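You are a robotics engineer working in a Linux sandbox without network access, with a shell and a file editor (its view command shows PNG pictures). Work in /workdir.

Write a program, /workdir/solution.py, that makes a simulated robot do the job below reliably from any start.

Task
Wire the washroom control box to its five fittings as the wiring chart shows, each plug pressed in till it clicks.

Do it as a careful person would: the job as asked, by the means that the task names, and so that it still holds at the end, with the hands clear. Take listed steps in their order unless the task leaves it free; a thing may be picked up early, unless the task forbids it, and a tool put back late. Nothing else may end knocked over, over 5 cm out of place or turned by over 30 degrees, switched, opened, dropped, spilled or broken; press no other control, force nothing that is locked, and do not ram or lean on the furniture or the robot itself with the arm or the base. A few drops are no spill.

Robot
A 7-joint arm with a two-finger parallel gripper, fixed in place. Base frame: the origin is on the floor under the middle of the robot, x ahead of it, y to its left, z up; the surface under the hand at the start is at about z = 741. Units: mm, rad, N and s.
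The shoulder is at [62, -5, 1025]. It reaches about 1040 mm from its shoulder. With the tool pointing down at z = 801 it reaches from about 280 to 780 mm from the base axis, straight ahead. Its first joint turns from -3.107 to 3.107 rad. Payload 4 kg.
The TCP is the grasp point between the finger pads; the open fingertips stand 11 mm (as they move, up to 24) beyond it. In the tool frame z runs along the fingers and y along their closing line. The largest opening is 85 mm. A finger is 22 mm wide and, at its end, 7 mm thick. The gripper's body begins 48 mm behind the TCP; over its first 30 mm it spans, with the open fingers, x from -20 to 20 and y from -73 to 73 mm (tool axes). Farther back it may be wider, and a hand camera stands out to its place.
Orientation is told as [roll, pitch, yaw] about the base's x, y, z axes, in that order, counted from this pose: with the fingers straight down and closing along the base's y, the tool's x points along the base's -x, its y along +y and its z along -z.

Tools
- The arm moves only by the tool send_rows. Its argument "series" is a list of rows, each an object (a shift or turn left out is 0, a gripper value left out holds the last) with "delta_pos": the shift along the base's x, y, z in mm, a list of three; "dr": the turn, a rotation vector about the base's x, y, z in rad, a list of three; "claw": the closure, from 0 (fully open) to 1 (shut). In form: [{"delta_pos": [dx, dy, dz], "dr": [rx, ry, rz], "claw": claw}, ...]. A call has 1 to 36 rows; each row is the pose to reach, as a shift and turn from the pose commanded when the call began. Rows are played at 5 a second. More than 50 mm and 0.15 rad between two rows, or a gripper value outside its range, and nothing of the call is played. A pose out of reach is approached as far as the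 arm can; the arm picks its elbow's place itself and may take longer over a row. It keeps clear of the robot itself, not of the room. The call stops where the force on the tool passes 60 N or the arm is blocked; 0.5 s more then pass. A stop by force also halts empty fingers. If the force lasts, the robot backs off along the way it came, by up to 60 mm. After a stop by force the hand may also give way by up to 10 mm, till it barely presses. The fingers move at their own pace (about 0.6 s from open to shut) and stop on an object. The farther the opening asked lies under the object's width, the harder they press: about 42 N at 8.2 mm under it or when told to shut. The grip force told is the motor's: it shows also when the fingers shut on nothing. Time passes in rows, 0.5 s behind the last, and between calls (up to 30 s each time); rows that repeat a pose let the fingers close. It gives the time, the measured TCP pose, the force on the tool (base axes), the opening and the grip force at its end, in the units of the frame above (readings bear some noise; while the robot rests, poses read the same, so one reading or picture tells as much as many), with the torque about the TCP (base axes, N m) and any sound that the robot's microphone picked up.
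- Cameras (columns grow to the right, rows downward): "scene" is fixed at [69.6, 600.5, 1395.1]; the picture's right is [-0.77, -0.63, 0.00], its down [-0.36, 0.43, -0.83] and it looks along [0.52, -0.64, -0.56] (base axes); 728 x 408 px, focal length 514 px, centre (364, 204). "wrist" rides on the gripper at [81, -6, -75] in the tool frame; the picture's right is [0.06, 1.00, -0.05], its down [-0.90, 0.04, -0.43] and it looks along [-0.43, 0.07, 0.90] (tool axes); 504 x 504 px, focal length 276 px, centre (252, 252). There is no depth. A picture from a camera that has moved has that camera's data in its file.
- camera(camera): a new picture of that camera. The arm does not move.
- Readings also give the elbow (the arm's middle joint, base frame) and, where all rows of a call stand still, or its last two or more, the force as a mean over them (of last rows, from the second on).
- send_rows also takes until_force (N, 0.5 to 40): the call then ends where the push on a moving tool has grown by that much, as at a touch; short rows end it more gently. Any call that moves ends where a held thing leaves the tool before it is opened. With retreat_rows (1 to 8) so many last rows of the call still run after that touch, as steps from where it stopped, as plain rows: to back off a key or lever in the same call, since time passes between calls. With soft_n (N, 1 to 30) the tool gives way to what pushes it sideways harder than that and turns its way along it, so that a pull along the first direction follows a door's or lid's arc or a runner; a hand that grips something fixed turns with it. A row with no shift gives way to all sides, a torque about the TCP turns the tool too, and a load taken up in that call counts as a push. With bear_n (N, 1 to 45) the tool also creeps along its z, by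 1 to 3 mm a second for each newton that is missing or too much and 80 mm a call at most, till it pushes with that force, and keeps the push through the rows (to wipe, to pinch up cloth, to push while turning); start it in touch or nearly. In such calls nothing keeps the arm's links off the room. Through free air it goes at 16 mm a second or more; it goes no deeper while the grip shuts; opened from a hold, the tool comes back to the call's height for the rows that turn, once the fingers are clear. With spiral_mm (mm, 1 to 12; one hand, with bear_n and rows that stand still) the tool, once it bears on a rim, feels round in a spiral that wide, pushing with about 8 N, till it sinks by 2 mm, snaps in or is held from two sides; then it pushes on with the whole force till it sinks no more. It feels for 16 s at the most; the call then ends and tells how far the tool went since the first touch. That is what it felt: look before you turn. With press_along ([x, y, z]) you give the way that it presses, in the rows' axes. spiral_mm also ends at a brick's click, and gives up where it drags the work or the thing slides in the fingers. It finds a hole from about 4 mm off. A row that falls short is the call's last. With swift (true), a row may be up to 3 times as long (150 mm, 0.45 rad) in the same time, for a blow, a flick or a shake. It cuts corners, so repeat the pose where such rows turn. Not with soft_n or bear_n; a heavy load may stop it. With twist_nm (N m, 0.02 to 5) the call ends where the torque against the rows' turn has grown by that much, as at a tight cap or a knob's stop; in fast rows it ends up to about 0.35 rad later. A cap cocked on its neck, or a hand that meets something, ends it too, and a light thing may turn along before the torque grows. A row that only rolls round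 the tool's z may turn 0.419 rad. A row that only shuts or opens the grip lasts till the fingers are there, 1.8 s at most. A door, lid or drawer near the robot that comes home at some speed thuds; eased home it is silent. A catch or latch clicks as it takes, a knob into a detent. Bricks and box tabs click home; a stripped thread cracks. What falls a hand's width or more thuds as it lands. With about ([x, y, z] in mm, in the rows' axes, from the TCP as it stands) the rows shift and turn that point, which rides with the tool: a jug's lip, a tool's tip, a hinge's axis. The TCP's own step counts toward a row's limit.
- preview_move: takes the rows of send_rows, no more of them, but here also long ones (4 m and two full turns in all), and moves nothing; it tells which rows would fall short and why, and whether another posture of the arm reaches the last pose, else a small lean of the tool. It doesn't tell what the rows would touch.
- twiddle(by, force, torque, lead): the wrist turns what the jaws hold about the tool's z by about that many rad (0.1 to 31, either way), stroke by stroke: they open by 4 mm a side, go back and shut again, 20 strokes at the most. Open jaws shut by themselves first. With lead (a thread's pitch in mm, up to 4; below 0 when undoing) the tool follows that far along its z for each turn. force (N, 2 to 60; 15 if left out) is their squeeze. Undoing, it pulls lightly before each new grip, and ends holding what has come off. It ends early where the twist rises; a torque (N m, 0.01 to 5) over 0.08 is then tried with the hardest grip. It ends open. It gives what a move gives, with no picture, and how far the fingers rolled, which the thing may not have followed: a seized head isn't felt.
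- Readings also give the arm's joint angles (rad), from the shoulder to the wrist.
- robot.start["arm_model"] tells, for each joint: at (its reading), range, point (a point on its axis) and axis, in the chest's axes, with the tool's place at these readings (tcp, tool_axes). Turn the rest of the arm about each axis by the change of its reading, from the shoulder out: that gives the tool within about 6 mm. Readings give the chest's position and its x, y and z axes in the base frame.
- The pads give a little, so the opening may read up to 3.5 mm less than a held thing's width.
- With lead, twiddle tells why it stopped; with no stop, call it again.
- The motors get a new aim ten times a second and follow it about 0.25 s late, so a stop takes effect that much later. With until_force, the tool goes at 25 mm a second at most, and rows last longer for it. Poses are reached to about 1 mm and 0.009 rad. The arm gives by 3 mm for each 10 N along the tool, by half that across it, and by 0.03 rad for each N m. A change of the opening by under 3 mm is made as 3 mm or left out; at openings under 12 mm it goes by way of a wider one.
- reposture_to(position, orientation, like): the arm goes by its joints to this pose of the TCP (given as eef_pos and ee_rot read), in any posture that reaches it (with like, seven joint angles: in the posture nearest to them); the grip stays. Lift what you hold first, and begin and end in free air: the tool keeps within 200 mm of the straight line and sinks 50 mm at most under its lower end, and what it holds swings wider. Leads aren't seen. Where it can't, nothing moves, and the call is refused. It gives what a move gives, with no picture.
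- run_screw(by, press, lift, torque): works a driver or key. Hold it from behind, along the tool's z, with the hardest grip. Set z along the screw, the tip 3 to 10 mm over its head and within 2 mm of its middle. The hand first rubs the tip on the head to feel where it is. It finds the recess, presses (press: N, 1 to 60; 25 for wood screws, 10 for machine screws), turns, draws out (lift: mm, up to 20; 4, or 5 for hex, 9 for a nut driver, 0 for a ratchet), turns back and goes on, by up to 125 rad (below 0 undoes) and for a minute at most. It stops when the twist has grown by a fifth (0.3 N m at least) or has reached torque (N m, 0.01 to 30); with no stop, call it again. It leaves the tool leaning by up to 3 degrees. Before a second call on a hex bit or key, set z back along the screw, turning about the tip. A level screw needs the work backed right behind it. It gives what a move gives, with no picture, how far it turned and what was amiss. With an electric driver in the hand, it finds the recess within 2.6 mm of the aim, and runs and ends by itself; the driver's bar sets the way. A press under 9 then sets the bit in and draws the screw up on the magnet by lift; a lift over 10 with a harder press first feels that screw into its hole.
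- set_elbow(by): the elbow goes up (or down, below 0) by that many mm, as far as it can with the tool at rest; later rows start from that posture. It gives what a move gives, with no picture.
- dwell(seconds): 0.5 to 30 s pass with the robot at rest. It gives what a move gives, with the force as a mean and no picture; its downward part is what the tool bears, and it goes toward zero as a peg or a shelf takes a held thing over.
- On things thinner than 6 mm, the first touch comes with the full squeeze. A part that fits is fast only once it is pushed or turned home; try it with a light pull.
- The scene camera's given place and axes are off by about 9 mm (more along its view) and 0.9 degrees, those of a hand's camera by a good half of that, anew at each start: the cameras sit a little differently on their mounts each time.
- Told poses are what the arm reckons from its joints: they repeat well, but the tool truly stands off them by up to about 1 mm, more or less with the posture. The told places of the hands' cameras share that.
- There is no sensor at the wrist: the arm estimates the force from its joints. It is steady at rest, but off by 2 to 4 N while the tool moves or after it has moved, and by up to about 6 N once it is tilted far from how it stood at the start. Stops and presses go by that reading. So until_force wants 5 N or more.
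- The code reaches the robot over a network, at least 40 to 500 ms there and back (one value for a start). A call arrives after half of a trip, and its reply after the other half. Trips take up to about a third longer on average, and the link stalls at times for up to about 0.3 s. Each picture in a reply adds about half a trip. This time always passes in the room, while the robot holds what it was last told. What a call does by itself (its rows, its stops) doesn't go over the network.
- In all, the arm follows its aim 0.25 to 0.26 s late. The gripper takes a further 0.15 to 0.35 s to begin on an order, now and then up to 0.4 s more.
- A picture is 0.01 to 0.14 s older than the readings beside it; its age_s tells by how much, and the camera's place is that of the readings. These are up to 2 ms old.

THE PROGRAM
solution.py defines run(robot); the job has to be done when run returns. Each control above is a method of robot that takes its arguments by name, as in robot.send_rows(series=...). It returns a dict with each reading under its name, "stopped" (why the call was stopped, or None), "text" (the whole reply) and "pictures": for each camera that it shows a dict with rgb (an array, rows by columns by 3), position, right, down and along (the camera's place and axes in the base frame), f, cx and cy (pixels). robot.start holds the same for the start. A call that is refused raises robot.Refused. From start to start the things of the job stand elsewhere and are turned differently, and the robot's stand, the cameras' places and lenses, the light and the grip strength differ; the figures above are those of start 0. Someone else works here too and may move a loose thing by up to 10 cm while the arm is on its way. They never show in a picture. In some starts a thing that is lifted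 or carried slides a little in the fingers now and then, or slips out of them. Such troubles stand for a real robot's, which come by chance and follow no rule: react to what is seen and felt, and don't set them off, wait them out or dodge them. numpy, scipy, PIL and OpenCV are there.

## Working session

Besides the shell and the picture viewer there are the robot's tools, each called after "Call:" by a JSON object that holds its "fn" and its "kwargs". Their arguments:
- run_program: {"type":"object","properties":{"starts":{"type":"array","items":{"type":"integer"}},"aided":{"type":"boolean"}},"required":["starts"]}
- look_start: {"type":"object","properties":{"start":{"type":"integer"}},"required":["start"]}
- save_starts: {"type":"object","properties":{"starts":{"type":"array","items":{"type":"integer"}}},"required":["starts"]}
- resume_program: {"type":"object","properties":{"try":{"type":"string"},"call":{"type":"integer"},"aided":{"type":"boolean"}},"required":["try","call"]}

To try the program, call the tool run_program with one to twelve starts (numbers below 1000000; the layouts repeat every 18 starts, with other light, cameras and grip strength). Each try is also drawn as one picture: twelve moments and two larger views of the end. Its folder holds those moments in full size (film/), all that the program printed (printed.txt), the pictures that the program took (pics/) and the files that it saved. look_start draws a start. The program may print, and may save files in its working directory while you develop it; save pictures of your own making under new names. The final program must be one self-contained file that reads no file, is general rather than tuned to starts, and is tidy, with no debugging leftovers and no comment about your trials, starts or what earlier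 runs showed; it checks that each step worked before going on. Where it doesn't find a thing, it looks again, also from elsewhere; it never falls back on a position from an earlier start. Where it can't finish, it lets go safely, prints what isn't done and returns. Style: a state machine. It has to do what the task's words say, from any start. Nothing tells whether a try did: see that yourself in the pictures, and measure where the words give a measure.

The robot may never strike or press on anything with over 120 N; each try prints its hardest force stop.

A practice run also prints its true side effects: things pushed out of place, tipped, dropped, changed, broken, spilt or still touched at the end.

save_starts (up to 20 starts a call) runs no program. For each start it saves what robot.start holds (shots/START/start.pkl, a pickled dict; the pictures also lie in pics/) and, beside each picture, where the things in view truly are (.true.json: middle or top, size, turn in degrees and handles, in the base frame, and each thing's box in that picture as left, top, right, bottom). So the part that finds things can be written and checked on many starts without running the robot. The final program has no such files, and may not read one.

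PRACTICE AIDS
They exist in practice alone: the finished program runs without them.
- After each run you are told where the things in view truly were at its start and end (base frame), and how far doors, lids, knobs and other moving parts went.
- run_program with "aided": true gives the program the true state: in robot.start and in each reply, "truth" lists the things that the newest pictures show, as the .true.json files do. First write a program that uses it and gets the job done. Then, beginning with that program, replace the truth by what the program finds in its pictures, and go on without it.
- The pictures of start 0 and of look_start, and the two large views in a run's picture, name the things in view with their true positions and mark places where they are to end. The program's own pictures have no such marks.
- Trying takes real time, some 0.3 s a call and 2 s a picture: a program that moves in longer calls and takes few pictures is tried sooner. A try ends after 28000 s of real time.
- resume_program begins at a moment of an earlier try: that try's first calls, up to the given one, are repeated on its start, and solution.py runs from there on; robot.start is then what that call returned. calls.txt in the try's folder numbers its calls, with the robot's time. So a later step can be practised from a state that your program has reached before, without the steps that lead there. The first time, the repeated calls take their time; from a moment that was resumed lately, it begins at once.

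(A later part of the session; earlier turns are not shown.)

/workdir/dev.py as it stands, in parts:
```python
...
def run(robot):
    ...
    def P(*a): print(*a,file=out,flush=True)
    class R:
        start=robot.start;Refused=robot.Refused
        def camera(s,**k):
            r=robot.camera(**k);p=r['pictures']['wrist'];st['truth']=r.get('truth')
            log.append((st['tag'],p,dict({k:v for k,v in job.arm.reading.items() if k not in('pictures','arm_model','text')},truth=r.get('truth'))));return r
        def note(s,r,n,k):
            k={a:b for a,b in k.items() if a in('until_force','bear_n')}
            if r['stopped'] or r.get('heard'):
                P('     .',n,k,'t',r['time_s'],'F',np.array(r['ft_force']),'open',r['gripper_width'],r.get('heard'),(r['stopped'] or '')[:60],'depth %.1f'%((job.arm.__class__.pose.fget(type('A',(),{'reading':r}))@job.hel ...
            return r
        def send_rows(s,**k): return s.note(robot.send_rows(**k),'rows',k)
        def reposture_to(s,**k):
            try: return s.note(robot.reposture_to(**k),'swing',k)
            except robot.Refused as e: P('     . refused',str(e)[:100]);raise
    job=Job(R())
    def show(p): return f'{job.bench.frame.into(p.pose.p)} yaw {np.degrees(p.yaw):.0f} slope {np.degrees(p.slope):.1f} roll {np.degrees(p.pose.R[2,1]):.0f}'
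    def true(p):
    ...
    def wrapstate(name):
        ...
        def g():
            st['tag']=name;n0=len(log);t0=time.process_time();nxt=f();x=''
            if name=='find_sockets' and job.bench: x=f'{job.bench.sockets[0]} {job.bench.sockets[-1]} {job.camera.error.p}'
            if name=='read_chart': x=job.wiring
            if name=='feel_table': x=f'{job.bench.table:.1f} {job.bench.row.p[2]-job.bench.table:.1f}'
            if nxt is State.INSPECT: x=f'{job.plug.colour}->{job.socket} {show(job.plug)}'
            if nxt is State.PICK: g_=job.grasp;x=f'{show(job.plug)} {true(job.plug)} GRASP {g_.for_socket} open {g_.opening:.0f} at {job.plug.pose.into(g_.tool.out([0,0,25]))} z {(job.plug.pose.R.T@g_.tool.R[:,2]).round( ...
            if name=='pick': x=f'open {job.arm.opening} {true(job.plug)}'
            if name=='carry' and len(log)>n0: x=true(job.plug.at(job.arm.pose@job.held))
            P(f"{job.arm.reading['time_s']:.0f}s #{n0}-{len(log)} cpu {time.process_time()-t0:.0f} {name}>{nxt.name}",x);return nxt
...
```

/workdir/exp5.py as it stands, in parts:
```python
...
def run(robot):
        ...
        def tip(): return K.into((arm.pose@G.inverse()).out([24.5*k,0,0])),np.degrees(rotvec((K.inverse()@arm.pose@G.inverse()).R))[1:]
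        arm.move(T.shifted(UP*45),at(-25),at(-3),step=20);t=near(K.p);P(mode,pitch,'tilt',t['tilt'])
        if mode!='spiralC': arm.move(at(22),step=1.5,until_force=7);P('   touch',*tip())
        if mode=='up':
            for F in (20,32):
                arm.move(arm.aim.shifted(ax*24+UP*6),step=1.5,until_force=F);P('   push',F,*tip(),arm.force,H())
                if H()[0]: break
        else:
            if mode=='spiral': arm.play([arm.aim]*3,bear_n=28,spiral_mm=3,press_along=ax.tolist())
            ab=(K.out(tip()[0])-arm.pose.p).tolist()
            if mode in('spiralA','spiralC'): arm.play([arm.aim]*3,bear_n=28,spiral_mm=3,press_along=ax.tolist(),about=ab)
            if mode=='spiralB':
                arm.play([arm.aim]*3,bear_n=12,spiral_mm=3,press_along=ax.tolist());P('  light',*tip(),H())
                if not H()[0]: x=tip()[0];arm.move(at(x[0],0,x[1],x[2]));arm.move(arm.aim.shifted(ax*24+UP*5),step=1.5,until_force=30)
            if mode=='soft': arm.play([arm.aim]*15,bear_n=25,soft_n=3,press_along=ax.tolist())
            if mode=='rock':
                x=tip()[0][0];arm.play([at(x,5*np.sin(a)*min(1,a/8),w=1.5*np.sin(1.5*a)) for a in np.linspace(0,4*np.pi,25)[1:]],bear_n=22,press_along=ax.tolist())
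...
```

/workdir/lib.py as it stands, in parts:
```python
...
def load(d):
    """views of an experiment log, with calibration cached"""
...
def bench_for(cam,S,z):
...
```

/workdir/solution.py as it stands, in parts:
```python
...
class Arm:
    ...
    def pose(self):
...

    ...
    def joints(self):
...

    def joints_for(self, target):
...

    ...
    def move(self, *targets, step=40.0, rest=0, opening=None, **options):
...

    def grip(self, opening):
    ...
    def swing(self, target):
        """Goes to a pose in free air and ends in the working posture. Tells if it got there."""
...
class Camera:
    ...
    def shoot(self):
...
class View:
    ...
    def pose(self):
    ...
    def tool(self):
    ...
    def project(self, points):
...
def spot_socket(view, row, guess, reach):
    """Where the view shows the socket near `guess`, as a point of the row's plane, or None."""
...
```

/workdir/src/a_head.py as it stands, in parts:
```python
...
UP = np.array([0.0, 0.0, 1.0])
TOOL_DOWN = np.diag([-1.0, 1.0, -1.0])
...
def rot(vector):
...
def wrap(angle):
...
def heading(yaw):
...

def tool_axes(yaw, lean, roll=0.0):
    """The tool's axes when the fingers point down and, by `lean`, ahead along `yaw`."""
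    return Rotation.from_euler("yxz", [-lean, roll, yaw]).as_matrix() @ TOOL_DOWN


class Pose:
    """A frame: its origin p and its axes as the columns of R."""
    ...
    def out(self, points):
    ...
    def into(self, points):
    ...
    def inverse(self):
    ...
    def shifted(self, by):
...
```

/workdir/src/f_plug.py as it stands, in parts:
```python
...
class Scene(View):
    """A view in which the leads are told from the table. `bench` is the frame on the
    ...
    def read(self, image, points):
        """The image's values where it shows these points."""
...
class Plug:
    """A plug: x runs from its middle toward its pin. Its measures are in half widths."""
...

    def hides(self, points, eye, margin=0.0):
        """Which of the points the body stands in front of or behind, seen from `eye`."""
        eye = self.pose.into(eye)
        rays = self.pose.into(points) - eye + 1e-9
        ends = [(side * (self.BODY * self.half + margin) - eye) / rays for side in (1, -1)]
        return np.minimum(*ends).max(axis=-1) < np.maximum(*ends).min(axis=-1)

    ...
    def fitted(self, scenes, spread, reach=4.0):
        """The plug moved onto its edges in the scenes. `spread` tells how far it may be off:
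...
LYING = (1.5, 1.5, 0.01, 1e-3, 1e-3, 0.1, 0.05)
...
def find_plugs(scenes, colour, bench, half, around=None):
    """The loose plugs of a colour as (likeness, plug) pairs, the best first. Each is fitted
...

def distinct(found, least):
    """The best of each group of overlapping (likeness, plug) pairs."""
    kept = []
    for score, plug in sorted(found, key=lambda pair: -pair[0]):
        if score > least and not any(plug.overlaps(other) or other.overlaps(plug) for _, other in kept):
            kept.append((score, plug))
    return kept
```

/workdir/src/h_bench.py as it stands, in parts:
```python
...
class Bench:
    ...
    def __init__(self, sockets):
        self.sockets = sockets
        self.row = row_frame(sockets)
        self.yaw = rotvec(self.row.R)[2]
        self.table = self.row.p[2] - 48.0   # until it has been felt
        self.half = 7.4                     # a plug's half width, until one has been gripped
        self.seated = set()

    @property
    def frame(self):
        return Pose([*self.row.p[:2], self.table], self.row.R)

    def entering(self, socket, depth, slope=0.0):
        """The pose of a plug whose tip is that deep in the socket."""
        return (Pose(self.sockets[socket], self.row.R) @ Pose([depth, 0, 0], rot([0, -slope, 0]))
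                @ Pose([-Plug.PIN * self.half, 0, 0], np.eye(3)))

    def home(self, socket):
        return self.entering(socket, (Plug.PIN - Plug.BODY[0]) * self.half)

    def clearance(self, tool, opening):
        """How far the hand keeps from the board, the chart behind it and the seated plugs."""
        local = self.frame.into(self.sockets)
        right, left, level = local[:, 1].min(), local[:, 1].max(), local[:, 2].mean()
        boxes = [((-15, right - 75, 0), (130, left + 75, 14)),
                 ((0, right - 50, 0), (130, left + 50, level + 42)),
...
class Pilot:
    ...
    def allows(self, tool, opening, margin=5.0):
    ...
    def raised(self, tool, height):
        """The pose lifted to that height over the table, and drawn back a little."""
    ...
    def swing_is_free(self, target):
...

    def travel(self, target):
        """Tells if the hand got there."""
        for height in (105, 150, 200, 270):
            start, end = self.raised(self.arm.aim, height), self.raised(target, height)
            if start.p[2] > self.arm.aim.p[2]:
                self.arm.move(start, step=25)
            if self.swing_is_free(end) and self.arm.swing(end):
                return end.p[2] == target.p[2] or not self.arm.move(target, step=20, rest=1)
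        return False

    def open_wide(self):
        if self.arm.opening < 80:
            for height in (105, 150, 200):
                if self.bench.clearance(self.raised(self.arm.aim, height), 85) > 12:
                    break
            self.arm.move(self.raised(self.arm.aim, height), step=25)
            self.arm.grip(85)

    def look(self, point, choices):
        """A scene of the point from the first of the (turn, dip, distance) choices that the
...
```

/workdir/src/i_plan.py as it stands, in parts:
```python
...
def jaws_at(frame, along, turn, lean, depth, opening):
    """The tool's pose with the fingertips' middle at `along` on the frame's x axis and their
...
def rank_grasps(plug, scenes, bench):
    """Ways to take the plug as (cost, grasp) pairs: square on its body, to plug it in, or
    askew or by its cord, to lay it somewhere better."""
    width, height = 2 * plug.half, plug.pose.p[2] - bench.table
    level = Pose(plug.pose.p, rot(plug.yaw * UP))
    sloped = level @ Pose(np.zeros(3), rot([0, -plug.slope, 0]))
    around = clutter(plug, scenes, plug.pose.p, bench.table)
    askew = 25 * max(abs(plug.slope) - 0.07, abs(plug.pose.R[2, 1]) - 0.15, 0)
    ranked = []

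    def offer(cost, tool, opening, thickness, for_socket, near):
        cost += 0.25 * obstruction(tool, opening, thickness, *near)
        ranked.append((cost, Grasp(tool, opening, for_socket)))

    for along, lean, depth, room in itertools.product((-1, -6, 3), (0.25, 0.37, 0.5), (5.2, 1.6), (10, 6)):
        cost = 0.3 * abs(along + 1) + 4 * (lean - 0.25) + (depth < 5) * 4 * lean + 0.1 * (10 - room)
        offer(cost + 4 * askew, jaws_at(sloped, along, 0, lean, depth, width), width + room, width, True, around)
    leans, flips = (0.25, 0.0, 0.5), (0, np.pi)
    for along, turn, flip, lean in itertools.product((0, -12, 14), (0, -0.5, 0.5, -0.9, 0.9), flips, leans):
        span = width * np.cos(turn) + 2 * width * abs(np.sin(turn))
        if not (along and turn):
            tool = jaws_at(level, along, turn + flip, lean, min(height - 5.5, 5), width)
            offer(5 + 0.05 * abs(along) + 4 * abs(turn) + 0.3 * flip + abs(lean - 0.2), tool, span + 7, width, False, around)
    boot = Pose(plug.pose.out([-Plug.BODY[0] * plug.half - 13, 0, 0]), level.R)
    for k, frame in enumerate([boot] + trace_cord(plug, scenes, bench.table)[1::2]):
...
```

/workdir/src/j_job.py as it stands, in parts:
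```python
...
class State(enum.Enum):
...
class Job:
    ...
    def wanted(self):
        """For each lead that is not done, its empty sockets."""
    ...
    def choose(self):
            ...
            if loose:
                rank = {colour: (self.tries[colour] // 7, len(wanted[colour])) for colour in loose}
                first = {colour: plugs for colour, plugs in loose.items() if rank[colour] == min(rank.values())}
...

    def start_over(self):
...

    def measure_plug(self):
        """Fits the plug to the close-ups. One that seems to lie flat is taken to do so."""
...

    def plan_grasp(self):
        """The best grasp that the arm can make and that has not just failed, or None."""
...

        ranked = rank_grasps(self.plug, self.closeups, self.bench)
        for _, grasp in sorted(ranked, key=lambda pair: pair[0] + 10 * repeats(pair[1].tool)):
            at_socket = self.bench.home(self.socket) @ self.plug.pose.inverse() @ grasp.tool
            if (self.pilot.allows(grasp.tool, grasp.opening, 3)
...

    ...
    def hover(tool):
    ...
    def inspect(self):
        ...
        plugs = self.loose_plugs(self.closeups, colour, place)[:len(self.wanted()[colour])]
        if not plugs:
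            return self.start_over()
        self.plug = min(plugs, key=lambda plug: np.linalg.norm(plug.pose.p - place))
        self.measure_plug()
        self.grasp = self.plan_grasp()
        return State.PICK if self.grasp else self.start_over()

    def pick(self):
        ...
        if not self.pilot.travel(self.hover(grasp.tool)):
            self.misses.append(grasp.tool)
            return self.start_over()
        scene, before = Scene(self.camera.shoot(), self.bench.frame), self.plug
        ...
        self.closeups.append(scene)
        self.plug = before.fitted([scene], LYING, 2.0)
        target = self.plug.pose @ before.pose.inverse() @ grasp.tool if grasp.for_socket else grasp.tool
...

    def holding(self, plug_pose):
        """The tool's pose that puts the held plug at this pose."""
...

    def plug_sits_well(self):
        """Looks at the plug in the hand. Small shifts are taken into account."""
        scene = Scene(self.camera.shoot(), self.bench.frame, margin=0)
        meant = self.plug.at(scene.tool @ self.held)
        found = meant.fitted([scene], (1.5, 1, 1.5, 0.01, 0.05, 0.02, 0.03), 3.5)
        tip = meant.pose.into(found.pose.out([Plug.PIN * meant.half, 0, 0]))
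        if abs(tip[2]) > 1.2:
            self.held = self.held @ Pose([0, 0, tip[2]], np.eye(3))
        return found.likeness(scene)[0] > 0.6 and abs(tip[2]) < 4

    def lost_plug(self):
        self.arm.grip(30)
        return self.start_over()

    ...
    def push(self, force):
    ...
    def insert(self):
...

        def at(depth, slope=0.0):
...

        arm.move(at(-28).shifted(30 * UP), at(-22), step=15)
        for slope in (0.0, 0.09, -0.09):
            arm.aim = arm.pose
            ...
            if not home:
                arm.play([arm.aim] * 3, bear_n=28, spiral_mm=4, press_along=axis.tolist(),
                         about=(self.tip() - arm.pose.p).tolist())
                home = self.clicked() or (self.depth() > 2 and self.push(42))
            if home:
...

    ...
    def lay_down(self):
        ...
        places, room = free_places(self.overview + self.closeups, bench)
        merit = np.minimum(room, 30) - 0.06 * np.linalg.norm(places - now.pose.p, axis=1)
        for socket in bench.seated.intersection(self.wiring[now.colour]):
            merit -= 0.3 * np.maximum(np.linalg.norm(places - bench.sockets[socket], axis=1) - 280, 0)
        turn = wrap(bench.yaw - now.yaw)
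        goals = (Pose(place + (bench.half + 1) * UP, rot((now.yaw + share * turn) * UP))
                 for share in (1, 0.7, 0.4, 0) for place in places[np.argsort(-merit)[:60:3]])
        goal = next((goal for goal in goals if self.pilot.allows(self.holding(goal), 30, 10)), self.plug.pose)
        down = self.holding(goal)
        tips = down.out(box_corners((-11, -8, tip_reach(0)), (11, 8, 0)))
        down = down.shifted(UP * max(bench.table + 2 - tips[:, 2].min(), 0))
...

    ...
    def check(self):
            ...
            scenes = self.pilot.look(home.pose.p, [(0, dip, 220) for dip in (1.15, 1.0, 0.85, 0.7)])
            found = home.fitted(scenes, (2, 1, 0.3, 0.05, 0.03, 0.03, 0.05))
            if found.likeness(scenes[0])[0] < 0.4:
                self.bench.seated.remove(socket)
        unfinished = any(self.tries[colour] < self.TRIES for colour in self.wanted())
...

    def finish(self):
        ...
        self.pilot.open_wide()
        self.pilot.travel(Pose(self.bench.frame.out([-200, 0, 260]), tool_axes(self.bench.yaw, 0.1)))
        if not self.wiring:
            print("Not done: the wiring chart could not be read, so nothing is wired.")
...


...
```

View /workdir/v/a.png

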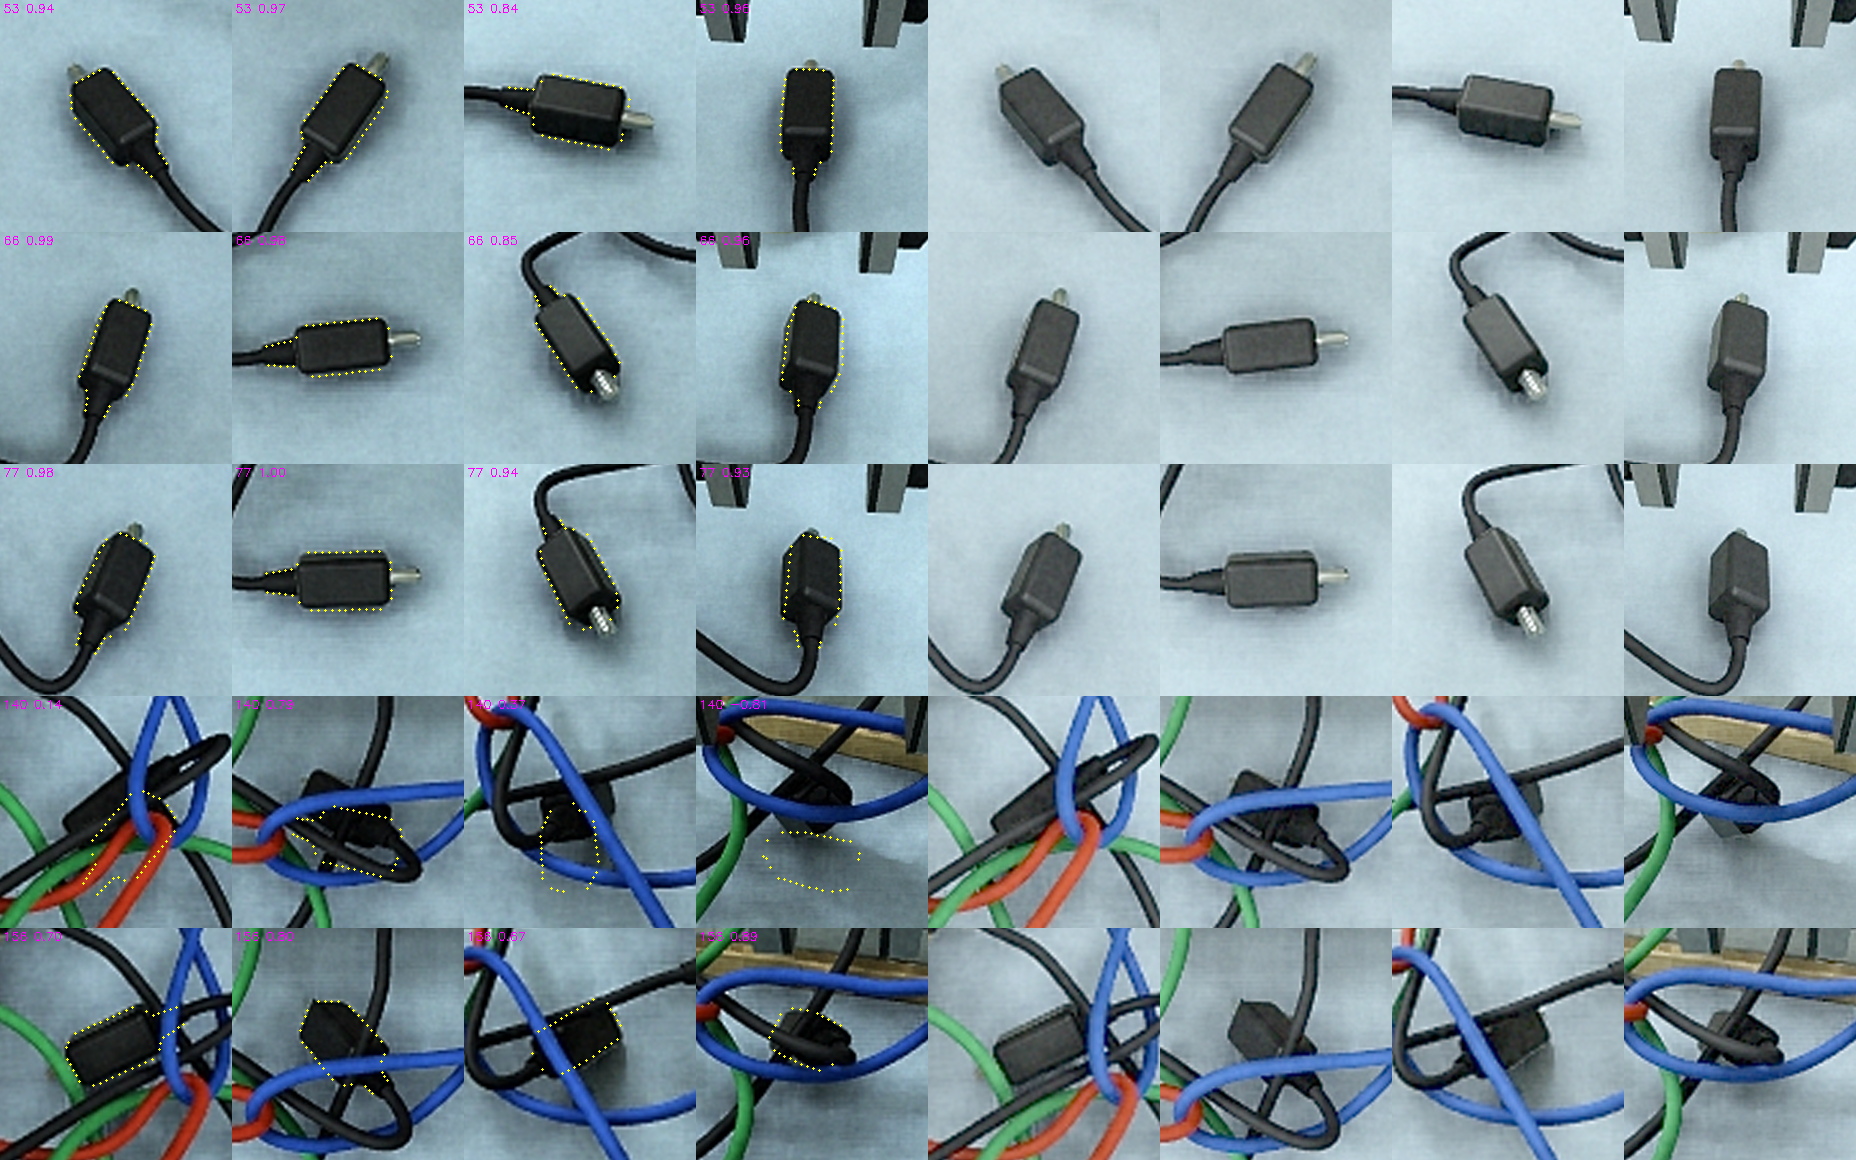

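```bash
cd /workdir && python3 - <<'EOF'
def sub(f,*pairs):
    s=open(f).read()
    for a,b in pairs:
        assert s.count(a)==1,(f,a,s.count(a))
        s=s.replace(a,b)
    open(f,'w').write(s)
open('ed.py','w').write('''def sub(f,*pairs):
    s=open(f).read()
    for a,b in pairs:
        assert s.count(a)==1,(f,a,s.count(a))
        s=s.replace(a,b)
    open(f,'w').write(s)
def between(f,a,b,new):
    s=open(f).read();i=s.index(a);j=s.index(b,i+1) if b else len(s);open(f,'w').write(s[:i]+new+s[j:])
''')
from ed import *
sub('src/f_plug.py',('''    def hides(self''','''    @property
    def roll(self):
        """How far it is rolled off its nearest face."""
        return wrap(4 * np.arctan2(self.pose.R[2, 1], self.pose.R[2, 2])) / 4

    def extent(self, direction):
        """How far the body reaches from its middle in this direction."""
        return self.half * (np.abs(direction @ self.pose.R) @ (self.BODY - self.ROUNDING) + self.ROUNDING)

    def hides(self'''),
('''def distinct(found''','''def settle_plug(plug, scenes):
    """The plug fitted to scenes from several sides, with its likeness. If it does not match
    well as it is, every way that it may point is tried."""
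    def rated(guess):
        guess = guess.fitted(scenes, (2, 2, 2, 0.3, 0.2, 0.2, 0.3), 2.5)
        return np.mean([guess.likeness(scene)[0] for scene in scenes]), guess

    def rolled(guess):
        return [rated(guess.at(guess.pose @ Pose(np.zeros(3), rot([roll, 0, 0])))) for roll in (0, -0.5, 0.5)]

    found = rolled(plug)
    if max(score for score, _ in found) < 0.87:
        shifts = np.array(list(itertools.product(np.arange(-9, 10, 3.0), repeat=3)))
        guesses = []
        for yaw, slope in itertools.product(np.arange(16) * np.pi / 8, (-1.1, -0.7, -0.35, 0, 0.35)):
            guess = plug.at(Pose(plug.pose.p, pointing(yaw, slope)))
            scores = np.mean([guess.likeness(scene, shifts) for scene in scenes], axis=0)
            guesses.append((scores.max(), guess.at(guess.pose.shifted(shifts[scores.argmax()]))))
        for _, guess in sorted(guesses, key=lambda pair: -pair[0])[:4]:
            found += rolled(guess)
    return max(found, key=lambda pair: pair[0])


def distinct(found'''))
sub('src/a_head.py',('''def tool_axes(yaw, lean, roll=0.0):''','''def pointing(yaw, slope):
    """Axes whose x points along `yaw` and rises by `slope`, and whose y is level."""
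    return rot(yaw * UP) @ rot([0.0, -slope, 0.0])


def tool_axes(yaw, lean):'''),('''Rotation.from_euler("yxz", [-lean, roll, yaw]).as_matrix() @ TOOL_DOWN''','pointing(yaw, lean) @ TOOL_DOWN'))
sub('src/i_plan.py',('''    sloped = level @ Pose(np.zeros(3), rot([0, -plug.slope, 0]))
''','''    sloped = Pose(plug.pose.p, pointing(plug.yaw, plug.slope))
'''),('''    askew = 25 * max(abs(plug.slope) - 0.07, abs(plug.pose.R[2, 1]) - 0.15, 0)
''',''),('''        cost = 0.3 * abs(along + 1) + 4 * (lean - 0.25) + (depth < 5) * 4 * lean + 0.1 * (10 - room)
        offer(cost + 4 * askew,''','''        cost = (0.3 * abs(along + 1) + 4 * (lean - 0.25) + 0.1 * (10 - room) + 12 * abs(plug.slope)
                + (depth < 5) * (4 * lean + 10 * abs(plug.roll)))
        offer(cost,'''),("jaws_at(sloped, along, 0, lean, depth, width), width + room, width, True","jaws_at(sloped, along, 0, lean, depth, width), width + room, width, True"),
("    width, height = 2 * plug.half, plug.pose.p[2] - bench.table\n","    width, height = 2 * plug.extent(heading(plug.yaw + np.pi / 2)), plug.pose.p[2] - bench.table\n"))
between('src/h_bench.py','    def travel(self','    def open_wide','''    def travel(self, target):
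        """Tells if the hand got there."""
        for height in (105, 150, 200, 270, 300):
            start, end = self.raised(self.arm.aim, height), self.raised(target, min(height, 270))
            if start.p[2] > self.arm.aim.p[2]:
                self.arm.move(start, step=25)
            if height == 300:
                self.stand_back()
            if self.swing_is_free(end) and self.arm.swing(end):
                return end.p[2] == target.p[2] or not self.arm.move(target, step=20, rest=1)
        return False

    def stand_back(self):
        """Takes the working posture high over the table and well away from the board."""
        place = self.bench.frame.out([-230, 0, 300])
        self.arm.move(self.raised(self.arm.aim, 220), Pose(place, self.arm.aim.R), step=25)
        self.arm.swing(Pose(place, tool_axes(self.bench.yaw, 0.1)))

''')
f='src/j_job.py'
between(f,'    def measure_plug','    def plan_grasp','''    def measure_plug(self, guess):
        """Fits the plug to the close-ups and tells if they show it. One that seems to lie
        level, or to rest on the table, is taken to do so."""
        likeness, plug = settle_plug(guess, self.closeups)
        axes = pointing(plug.yaw, plug.slope * (abs(plug.slope) > 0.03)) @ rot([plug.roll * (abs(plug.roll) > 0.12), 0, 0])
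        self.plug = Plug(plug.colour, Pose(plug.pose.p, axes), self.bench.half)
        gap = plug.pose.p[2] - self.plug.extent(UP) - self.bench.table
        if gap < 3:
            self.plug = self.plug.at(self.plug.pose.shifted(-gap * UP))
        return likeness > 0.55

''')
sub(f,('''        if not plugs:
            return self.start_over()
        self.plug = min(plugs, key=lambda plug: np.linalg.norm(plug.pose.p - place))
        self.measure_plug()
''','''        guess = min(plugs, key=lambda plug: np.linalg.norm(plug.pose.p - place), default=self.plug)
        if len(self.closeups) < 2 or not self.measure_plug(guess):
            return self.start_over()
'''),("self.bench.home(self.socket) @ self.plug.pose.inverse() @ grasp.tool","self.bench.home(self.socket) @ upright.inverse() @ grasp.tool"),
("        ranked = rank_grasps(","        upright = Pose(self.plug.pose.p, pointing(self.plug.yaw, self.plug.slope))\n        ranked = rank_grasps("),
("self.tries[colour] // 7, len(wanted[colour]))","self.tries[colour] // 10, len(wanted[colour]))"),
("self.push(42)","self.push(38)"),("spiral_mm=4","spiral_mm=3"),
("        self.pilot.travel(Pose(self.bench.frame.out([-200, 0, 260]), tool_axes(self.bench.yaw, 0.1)))\n","        self.pilot.stand_back()\n"),
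('''            found = home.fitted(scenes, (2, 1, 0.3, 0.05, 0.03, 0.03, 0.05))
            if found.likeness(scenes[0])[0] < 0.4:
''','''            if scenes and home.fitted(scenes, (2, 1, 0.3, 0.05, 0.03, 0.03, 0.05)).likeness(scenes[0])[0] < 0.4:
'''),
('''        merit = np.minimum(room, 30) - 0.06 * np.linalg.norm(places - now.pose.p, axis=1)
        for socket in bench.seated.intersection(self.wiring[now.colour]):
            merit -= 0.3 * np.maximum(np.linalg.norm(places - bench.sockets[socket], axis=1) - 280, 0)
        turn = wrap(bench.yaw - now.yaw)
''','''        merit = (np.minimum(room, 26) - 0.07 * np.linalg.norm(places - now.pose.p, axis=1)
                 - 0.03 * np.linalg.norm(places - bench.entering(self.socket, -110).p, axis=1))
        for mate in bench.sockets[list(bench.seated.intersection(self.wiring[now.colour]))]:
            merit -= 0.3 * np.maximum(np.linalg.norm(places - mate, axis=1) - 340, 0)
        turn = wrap(bench.yaw - now.yaw)
        turn -= np.clip(turn, -0.7, 0.7)
'''),
('''        goal = next((goal for goal in goals if self.pilot.allows(self.holding(goal), 30, 10)), self.plug.pose)
        down = self.holding(goal)
''','''        down = next((tool for tool in map(self.holding, goals) if self.pilot.allows(tool, 30, 10)
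                     and abs(arm.joints_for(tool)[6] - arm.joints[6]) < 2.9), arm.aim)
'''))
between(f,'        self.plug = before.fitted([scene], LYING','        self.misses.append(grasp.tool)\n        arm.move(self.hover(target)','''        self.plug = plug = before.fitted([scene], LYING, 2.0) if grasp.for_socket else before
        upright = Pose([*plug.pose.p[:2], before.pose.p[2]], pointing(plug.yaw, before.slope))
        target = upright @ Pose(before.pose.p, pointing(before.yaw, before.slope)).inverse() @ grasp.tool
        arm.aim = arm.pose
        arm.move(target, step=4, until_force=8)
        if np.linalg.norm(arm.pose.p - target.p) < 2.5:
            arm.grip(0)
            self.held = Pose(arm.pose.into(upright.p), target.R.T @ upright.R)
            if not grasp.for_socket and arm.opening > 1:
                return State.LAY_DOWN
            if grasp.for_socket and 2 * plug.half - 1.5 < arm.opening < 2 * plug.extent(target.R[:, 1]) + 1.5:
                self.held.p[1] = 0.0
                if before.roll == 0 or abs(before.roll) < 0.1:
                    self.widths.append(arm.opening)
                    self.bench.half = np.median(self.widths) / 2
                return State.CARRY
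            arm.grip(grasp.opening)
''')
sub(f,("before.roll == 0 or abs(before.roll) < 0.1","abs(before.roll) < 0.1"))
between(f,'    def plug_sits_well','    def lost_plug','''    def plug_sits_well(self):
        """Looks at the plug in the hand. A small shift up or down is taken into account."""
        scene = Scene(self.camera.shoot(), self.bench.frame, margin=0)
        meant = scene.tool @ self.held
        found = self.plug.at(meant @ Pose(np.zeros(3), rot([0.6 * self.plug.roll, 0, 0])))
        found = found.fitted([scene], (1.0, 0.5, 1.5, 0.02 + abs(self.plug.roll), 0.02, 0.02, 0.03), 4.0)
        drop = meant.into(found.pose.out([Plug.PIN * found.half, 0, 0]))[2]
        self.held = self.held @ Pose([0, 0, drop], np.eye(3))
        NOTE('in hand', round(drop, 1), meant.into(found.pose.p), round(found.likeness(scene)[0], 2))
        return found.likeness(scene)[0] > 0.6 and abs(drop) < 4

''')
sub(f,('''        arm.move(at(-28).shifted(30 * UP), at(-22), step=15)
''','''        arm.move(at(-28).shifted(30 * UP), at(-22), step=15, rest=1)
        seen = spot_socket(self.camera.shoot(), self.bench.row, self.bench.sockets[self.socket], 4.0)
        NOTE('socket seen', seen is not None and (seen - self.bench.sockets[self.socket]) @ self.bench.row.R)
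'''))
sub('dev.py',("    class R:\n","    globals()['NOTE']=lambda *a: P('     :',*a)\n    class R:\n"),
("""'depth %.1f'%((job.arm.__class__.pose.fget(type('A',(),{'reading':r}))@job.held).out([Plug.PIN*job.bench.half,0,0])-job.bench.sockets[job.socket]).dot(job.bench.row.R[:,0])""","""((job.arm.__class__.pose.fget(type('A',(),{'reading':r}))@job.held).out([Plug.PIN*job.bench.half,0,0])-job.bench.sockets[job.socket])@job.bench.row.R"""),
("(r['stopped'] or '')[:60]","(r['stopped'] or '')[11:42]"),("if r['stopped'] or r.get('heard'):","if r['stopped'] or r.get('heard') or 'bear_n' in k:"),("np.degrees(p.pose.R[2,1])","np.degrees(p.roll)"),
("z {(job.plug.pose.R.T@g_.tool.R[:,2]).round(2).tolist()} y {(job.plug.pose.R.T@g_.tool.R[:,1]).round(2).tolist()}","lean {np.arccos(-g_.tool.R[2,2]*.9999):.2f} turn {wrap(np.arctan2(-g_.tool.R[0,1],g_.tool.R[1,1])-job.plug.yaw):.1f}"))
EOF
cat src/*.py dev.py > solution.py && python3 -c "import solution"; cat > t14.py <<'EOF'
from lib import *
import time
cam,V,S,z=load('runs/012_start5');b=bench_for(cam,S,z);ims=[]
for i in (53,66,77,140,148,156):
    SC=[Scene(v,b.frame) for v in V[i:i+3]]
    t=min([t for t in SC[1].truth if t['name']=='black plug'],key=lambda t:np.linalg.norm(SC[1].project(t['centre'])-252))
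    s,p=find_plugs(SC,'black',b.frame,b.half,np.array(t['centre']))[0];t0=time.time();s,q=settle_plug(p,SC)
    print(i,round(s,2),q.pose.p-t['centre'],np.degrees([q.yaw,q.slope,q.roll]),t['yaw']+90,t['tilt']-90,time.time()-t0)
EOF
python3 t14.py
```

```text
53 0.91 [0.5  1.2  0.61] [-27.55  -1.3   -1.21] -28.0 0 0.049649953842163086
66 0.94 [-0.54  1.2   1.26] [-76.24  -3.03  16.04] -77.0 0 0.04893684387207031
77 0.98 [-0.28  1.03 -0.58] [-83.51   2.49   5.03] -81.0 0 0.04774594306945801
140 0.68 [0.2  1.46 1.62] [ 52.4  -34.85 -25.36] 4.0 -35 1.1782276630401611
148 0.69 [0.27 1.73 1.39] [ 53.32 -32.3  -23.46] 4.0 -35 1.2316691875457764
156 0.77 [-0.75  1.14  1.94] [ 42.15 -25.23 -36.48] 19.0 -26 1.2162482738494873
```

Call:
{"fn": "run_program", "kwargs": {"starts": [1,2,3,7,9,10,13,14], "aided": true}}

```text
start 1: the program ran to its end; ended at 1425 s after 573 calls; force stops 0; side effects: none; picture: runs/013_start1/film.png
truly, at the start (base frame, mm): red lead middle [461.0, 127.0, 748.0]; red plug middle [558.0, 193.0, 752.0], turned -79.0 degrees; red plug middle [577.0, 116.0, 752.0], turned -47.0 degrees; green lead middle [484.0, -177.0, 747.0]; green plug middle [594.0, -208.0, 752.0], turned -115.0 degrees; green plug middle [560.0, -271.0, 752.0], turned -109.0 degrees; black lead middle [557.0, 95.0, 747.0]; black plug middle [680.0, 104.0, 752.0], turned -99.0 degrees; black plug middle [655.0, 83.0, 752.0], turned -85.0 degrees; blue lead middle [503.0, 369.0, 747.0]; blue plug middle [567.0, 439.0, 752.0], turned -79.0 degrees; blue plug middle [661.0, 327.0, 752.0], turned -105.0 degrees; yellow lead middle [489.0, -177.0, 752.0]; yellow plug middle [561.0, -85.0, 752.0], turned -55.0 degrees; yellow plug middle [625.0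, -159.0, 752.0], turned -66.0 degrees
truly, at the end (base frame, mm): red lead middle [651.0, 195.0, 786.0]; red plug middle [727.0, 378.0, 790.0], turned -92.0 degrees; red plug middle [702.0, 93.0, 790.0], turned -92.0 degrees; green lead middle [625.0, 89.0, 774.0]; green plug middle [699.0, 60.0, 790.0], turned -96.0 degrees; green plug middle [710.0, 181.0, 790.0], turned -93.0 degrees; black lead middle [608.0, 158.0, 762.0]; black plug middle [718.0, 279.0, 789.0], turned -93.0 degrees; black plug middle [696.0, 26.0, 790.0], turned -96.0 degrees; blue lead middle [632.0, -66.0, 787.0]; blue plug middle [673.0, -231.0, 790.0], turned 84.0 degrees; blue plug middle [693.0, -8.0, 790.0], turned 85.0 degrees; yellow lead middle [571.0, -73.0, 768.0]; yellow plug middle [690.0, -43.0, 790.0], turned -95.0 degrees; yellow plug middle [682.0, -129.0, 790.0], turned -95.0 degrees

start 2: the program ran to its end; ended at 1023 s after 431 calls; force stops 0; side effects: none; picture: runs/013_start2/film.png
truly, at the start (base frame, mm): red lead middle [504.0, 288.0, 751.0]; red plug middle [599.0, 320.0, 756.0], turned -107.0 degrees; red plug middle [630.0, 197.0, 756.0], turned -117.0 degrees; green lead middle [410.0, -215.0, 751.0]; green plug middle [479.0, -100.0, 756.0], turned -30.0 degrees; green plug middle [476.0, -158.0, 756.0], turned -31.0 degrees; black lead middle [513.0, 56.0, 751.0]; black plug middle [627.0, 87.0, 756.0], turned -91.0 degrees; black plug middle [626.0, 23.0, 756.0], turned -90.0 degrees; blue lead middle [547.0, 457.0, 751.0]; blue plug middle [635.0, 455.0, 756.0], turned -123.0 degrees; blue plug middle [673.0, 405.0, 756.0], turned -99.0 degrees; yellow lead middle [542.0, -16.0, 752.0]; yellow plug middle [614.0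, -40.0, 756.0], turned -123.0 degrees; yellow plug middle [594.0, -156.0, 756.0], turned -123.0 degrees
truly, at the end (base frame, mm): red lead middle [600.0, 291.0, 768.0]; red plug middle [700.0, 430.0, 795.0], turned -92.0 degrees; red plug middle [687.0, 146.0, 795.0], turned -93.0 degrees; green lead middle [602.0, 136.0, 788.0]; green plug middle [686.0, 111.0, 795.0], turned -92.0 degrees; green plug middle [691.0, 232.0, 795.0], turned -92.0 degrees; black lead middle [605.0, 183.0, 784.0]; black plug middle [684.0, 76.0, 795.0], turned -93.0 degrees; black plug middle [695.0, 330.0, 795.0], turned -92.0 degrees; blue lead middle [585.0, -78.0, 786.0]; blue plug middle [673.0, -182.0, 795.0], turned -92.0 degrees; blue plug middle [683.0, 41.0, 795.0], turned -92.0 degrees; yellow lead middle [618.0, 27.0, 773.0]; yellow plug middle [678.0, -79.0, 795.0], turned -93.0 degrees; yellow plug middle [681.0, 6.0, 795.0], turned -92.0 degrees

start 3: the program ran to its end; ended at 947 s after 416 calls; force stops 0; side effects: none; picture: runs/013_start3/film.png
truly, at the start (base frame, mm): red lead middle [518.0, 277.0, 741.0]; red plug middle [653.0, 309.0, 745.0], turned -90.0 degrees; red plug middle [614.0, 234.0, 745.0], turned -93.0 degrees; green lead middle [512.0, -206.0, 740.0]; green plug middle [612.0, -142.0, 745.0], turned -80.0 degrees; green plug middle [627.0, -198.0, 745.0], turned -63.0 degrees; black lead middle [556.0, 113.0, 741.0]; black plug middle [588.0, 300.0, 749.0], turned 7.0 degrees; black plug middle [681.0, -20.0, 745.0], turned -124.0 degrees; blue lead middle [457.0, 385.0, 741.0]; blue plug middle [534.0, 512.0, 745.0], turned -48.0 degrees; blue plug middle [553.0, 404.0, 745.0], turned -49.0 degrees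; yellow lead middle [531.0, -41.0, 740.0]; yellow plug middle [641.0, -18.0, 745.0], turned -99.0 degrees; yellow plug middle [651.0, -74.0, 745.0], turned -81.0 degrees
truly, at the end (base frame, mm): red lead middle [586.0, 294.0, 755.0]; red plug middle [669.0, 441.0, 785.0], turned -85.0 degrees; red plug middle [691.0, 163.0, 785.0], turned -86.0 degrees; green lead middle [599.0, 166.0, 763.0]; green plug middle [694.0, 125.0, 785.0], turned -86.0 degrees; green plug middle [685.0, 243.0, 785.0], turned -85.0 degrees; black lead middle [588.0, 210.0, 756.0]; black plug middle [677.0, 341.0, 785.0], turned -85.0 degrees; black plug middle [697.0, 88.0, 785.0], turned -86.0 degrees; blue lead middle [624.0, -28.0, 776.0]; blue plug middle [717.0, -170.0, 785.0], turned -86.0 degrees; blue plug middle [700.0, 50.0, 786.0], turned -85.0 degrees; yellow lead middle [593.0, -25.0, 759.0]; yellow plug middle [703.0, 13.0, 785.0], turned -86.0 degrees; yellow plug middle [709.0, -67.0, 785.0], turned -86.0 degrees

start 7: the program ran to its end; ended at 1127 s after 456 calls; force stops 0; side effects: none; picture: runs/013_start7/film.png
truly, at the start (base frame, mm): red lead middle [506.0, 322.0, 741.0]; red plug middle [586.0, 275.0, 745.0], turned -156.0 degrees; red plug middle [612.0, 240.0, 745.0], turned -114.0 degrees; green lead middle [467.0, -238.0, 741.0]; green plug middle [534.0, -251.0, 745.0], turned -121.0 degrees; green plug middle [613.0, -255.0, 745.0], turned -87.0 degrees; black lead middle [535.0, 103.0, 740.0]; black plug middle [598.0, 118.0, 745.0], turned -102.0 degrees; black plug middle [671.0, 145.0, 745.0], turned -80.0 degrees; blue lead middle [435.0, 402.0, 741.0]; blue plug middle [538.0, 329.0, 745.0], turned -127.0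 degrees; blue plug middle [503.0, 329.0, 745.0], turned -125.0 degrees; yellow lead middle [497.0, -144.0, 740.0]; yellow plug middle [613.0, -123.0, 745.0], turned -100.0 degrees; yellow plug middle [606.0, -185.0, 745.0], turned -87.0 degrees
truly, at the end (base frame, mm): red lead middle [646.0, 203.0, 779.0]; red plug middle [684.0, 99.0, 786.0], turned -93.0 degrees; red plug middle [709.0, 377.0, 786.0], turned -92.0 degrees; green lead middle [599.0, 120.0, 761.0]; green plug middle [681.0, 62.0, 785.0], turned -95.0 degrees; green plug middle [692.0, 180.0, 786.0], turned -95.0 degrees; black lead middle [626.0, 146.0, 761.0]; black plug middle [678.0, 25.0, 786.0], turned -96.0 degrees; black plug middle [700.0, 278.0, 785.0], turned -94.0 degrees; blue lead middle [631.0, -51.0, 786.0]; blue plug middle [655.0, -231.0, 786.0], turned -99.0 degrees; blue plug middle [674.0, -11.0, 786.0], turned -98.0 degrees; yellow lead middle [557.0, -77.0, 759.0]; yellow plug middle [671.0, -50.0, 786.0], turned -95.0 degrees; yellow plug middle [664.0, -130.0, 786.0], turned -95.0 degrees

start 9: the program ran to its end; ended at 1649 s after 648 calls; force stops 0; side effects: none; picture: runs/013_start9/film.png
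truly, at the start (base frame, mm): red lead middle [524.0, 366.0, 752.0]; red plug middle [652.0, 361.0, 755.0], turned -90.0 degrees; red plug middle [609.0, 291.0, 755.0], turned -114.0 degrees; green lead middle [411.0, -126.0, 751.0]; green plug middle [526.0, -119.0, 755.0], turned -101.0 degrees; green plug middle [519.0, -135.0, 755.0], turned -86.0 degrees; black lead middle [534.0, 155.0, 751.0]; black plug middle [629.0, 138.0, 755.0], turned -130.0 degrees; black plug middle [630.0, 51.0, 755.0], turned -126.0 degrees; blue lead middle [467.0, 458.0, 751.0]; blue plug middle [547.0, 460.0, 755.0], turned -101.0 degrees; blue plug middle [593.0, 417.0, 756.0], turned -128.0 degrees; yellow lead middle [511.0, -35.0, 751.0]; yellow plug middle [634.0, -43.0, 755.0], turned -97.0 degrees; yellow plug middle [607.0, -87.0, 755.0], turned -95.0 degrees
truly, at the end (base frame, mm): red lead middle [606.0, 278.0, 784.0]; red plug middle [623.0, 93.0, 758.0], turned 72.0 degrees; red plug middle [725.0, 438.0, 794.0], turned -102.0 degrees; green lead middle [626.0, 150.0, 775.0]; green plug middle [712.0, 119.0, 794.0], turned -93.0 degrees; green plug middle [717.0, 239.0, 794.0], turned -89.0 degrees; black lead middle [617.0, 218.0, 766.0]; black plug middle [721.0, 338.0, 794.0], turned -91.0 degrees; black plug middle [711.0, 84.0, 794.0], turned -92.0 degrees; blue lead middle [638.0, -6.0, 783.0]; blue plug middle [700.0, -173.0, 794.0], turned -96.0 degrees; blue plug middle [709.0, 50.0, 795.0], turned -96.0 degrees; yellow lead middle [595.0, -17.0, 768.0]; yellow plug middle [708.0, 13.0, 794.0], turned -92.0 degrees; yellow plug middle [705.0, -71.0, 794.0], turned -92.0 degrees
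Not done: 1 of the red lead's plugs could not be plugged in.

start 10: the program ran to its end; ended at 1688 s after 685 calls; force stops 0; side effects: none; picture: runs/013_start10/film.png
truly, at the start (base frame, mm): red lead middle [508.0, 174.0, 739.0]; red plug middle [647.0, 215.0, 743.0], turned -93.0 degrees; red plug middle [598.0, 137.0, 743.0], turned -80.0 degrees; green lead middle [506.0, -302.0, 739.0]; green plug middle [635.0, -257.0, 743.0], turned -78.0 degrees; green plug middle [604.0, -325.0, 743.0], turned -81.0 degrees; black lead middle [543.0, -20.0, 739.0]; black plug middle [619.0, -30.0, 748.0], turned -136.0 degrees; black plug middle [668.0, -39.0, 743.0], turned -85.0 degrees; blue lead middle [585.0, 400.0, 739.0]; blue plug middle [722.0, 476.0, 743.0], turned -75.0 degrees; blue plug middle [675.0, 318.0, 743.0], turned -94.0 degrees; yellow lead middle [445.0, -42.0, 739.0]; yellow plug middle [548.0, -29.0, 744.0], turned -129.0 degrees; yellow plug middle [563.0, -113.0, 743.0], turned -117.0 degrees
truly, at the end (base frame, mm): red lead middle [653.0, 189.0, 783.0]; red plug middle [727.0, 370.0, 784.0], turned -91.0 degrees; red plug middle [707.0, 90.0, 784.0], turned -92.0 degrees; green lead middle [629.0, 123.0, 779.0]; green plug middle [713.0, 173.0, 784.0], turned 86.0 degrees; green plug middle [704.0, 54.0, 783.0], turned -95.0 degrees; black lead middle [650.0, 110.0, 775.0]; black plug middle [700.0, 17.0, 783.0], turned -94.0 degrees; black plug middle [719.0, 271.0, 783.0], turned -92.0 degrees; blue lead middle [641.0, -64.0, 783.0]; blue plug middle [698.0, -19.0, 784.0], turned -95.0 degrees; blue plug middle [682.0, -239.0, 784.0], turned 83.0 degrees; yellow lead middle [554.0, -102.0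, 748.0]; yellow plug middle [640.0, -11.0, 747.0], turned -100.0 degrees; yellow plug middle [690.0, -137.0, 783.0], turned -94.0 degrees
Not done: 1 of the yellow lead's plugs could not be plugged in.

start 13: the program ran to its end; ended at 997 s after 413 calls; force stops 0; side effects: none; picture: runs/013_start13/film.png
truly, at the start (base frame, mm): red lead middle [519.0, 281.0, 751.0]; red plug middle [637.0, 244.0, 751.0], turned -123.0 degrees; red plug middle [603.0, 190.0, 751.0], turned -123.0 degrees; green lead middle [517.0, -238.0, 746.0]; green plug middle [633.0, -165.0, 751.0], turned -77.0 degrees; green plug middle [627.0, -271.0, 751.0], turned -89.0 degrees; black lead middle [481.0, 18.0, 748.0]; black plug middle [573.0, 96.0, 751.0], turned -43.0 degrees; black plug middle [599.0, 25.0, 752.0], turned -76.0 degrees; blue lead middle [430.0, 316.0, 746.0]; blue plug middle [527.0, 386.0, 751.0], turned -70.0 degrees; blue plug middle [549.0, 326.0, 751.0], turned -70.0 degrees; yellow lead middle [509.0, -52.0, 746.0]; yellow plug middle [645.0, -30.0, 751.0], turned -97.0 degrees; yellow plug middle [604.0, -106.0, 751.0], turned -98.0 degrees
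truly, at the end (base frame, mm): red lead middle [594.0, 256.0, 767.0]; red plug middle [698.0, 396.0, 792.0], turned -91.0 degrees; red plug middle [691.0, 117.0, 792.0], turned -92.0 degrees; green lead middle [599.0, 136.0, 772.0]; green plug middle [690.0, 79.0, 792.0], turned -92.0 degrees; green plug middle [693.0, 197.0, 793.0], turned -91.0 degrees; black lead middle [592.0, 177.0, 764.0]; black plug middle [695.0, 296.0, 792.0], turned -91.0 degrees; black plug middle [689.0, 41.0, 792.0], turned -92.0 degrees; blue lead middle [582.0, -96.0, 780.0]; blue plug middle [683.0, -217.0, 792.0], turned -91.0 degrees; blue plug middle [688.0, 3.0, 792.0], turned -91.0 degrees; yellow lead middle [576.0, -86.0, 771.0]; yellow plug middle [687.0, -35.0, 792.0], turned -91.0 degrees; yellow plug middle [685.0, -114.0, 792.0], turned -91.0 degrees

start 14: the program ran to its end; ended at 1145 s after 514 calls; force stops 0; side effects: none; picture: runs/013_start14/film.png
truly, at the start (base frame, mm): red lead middle [451.0, 188.0, 749.0]; red plug middle [481.0, 155.0, 754.0], turned -172.0 degrees; red plug middle [574.0, 145.0, 751.0], turned -127.0 degrees; green lead middle [444.0, -261.0, 748.0]; green plug middle [538.0, -217.0, 751.0], turned -63.0 degrees; green plug middle [562.0, -244.0, 751.0], turned -71.0 degrees; black lead middle [482.0, -50.0, 746.0]; black plug middle [614.0, -14.0, 751.0], turned -89.0 degrees; black plug middle [569.0, -70.0, 751.0], turned -50.0 degrees; blue lead middle [474.0, 306.0, 747.0]; blue plug middle [577.0, 316.0, 751.0], turned -115.0 degrees; blue plug middle [590.0, 233.0, 751.0], turned -108.0 degrees; yellow lead middle [492.0, -218.0, 746.0]; yellow plug middle [617.0, -151.0, 751.0], turned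 -69.0 degrees; yellow plug middle [593.0, -280.0, 751.0], turned -118.0 degrees
truly, at the end (base frame, mm): red lead middle [607.0, 129.0, 786.0]; red plug middle [662.0, 318.0, 790.0], turned -84.0 degrees; red plug middle [670.0, 36.0, 790.0], turned -88.0 degrees; green lead middle [582.0, 57.0, 784.0]; green plug middle [671.0, 0.0, 790.0], turned -89.0 degrees; green plug middle [668.0, 120.0, 790.0], turned -87.0 degrees; black lead middle [602.0, 58.0, 776.0]; black plug middle [665.0, 219.0, 790.0], turned -87.0 degrees; black plug middle [672.0, -36.0, 790.0], turned -88.0 degrees; blue lead middle [618.0, -122.0, 786.0]; blue plug middle [673.0, -71.0, 790.0], turned -89.0 degrees; blue plug middle [678.0, -293.0, 791.0], turned -90.0 degrees; yellow lead middle [565.0, -156.0, 764.0]; yellow plug middle [674.0, -107.0, 790.0], turned -89.0 degrees; yellow plug middle [676.0, -190.0, 790.0], turned -89.0 degrees
```

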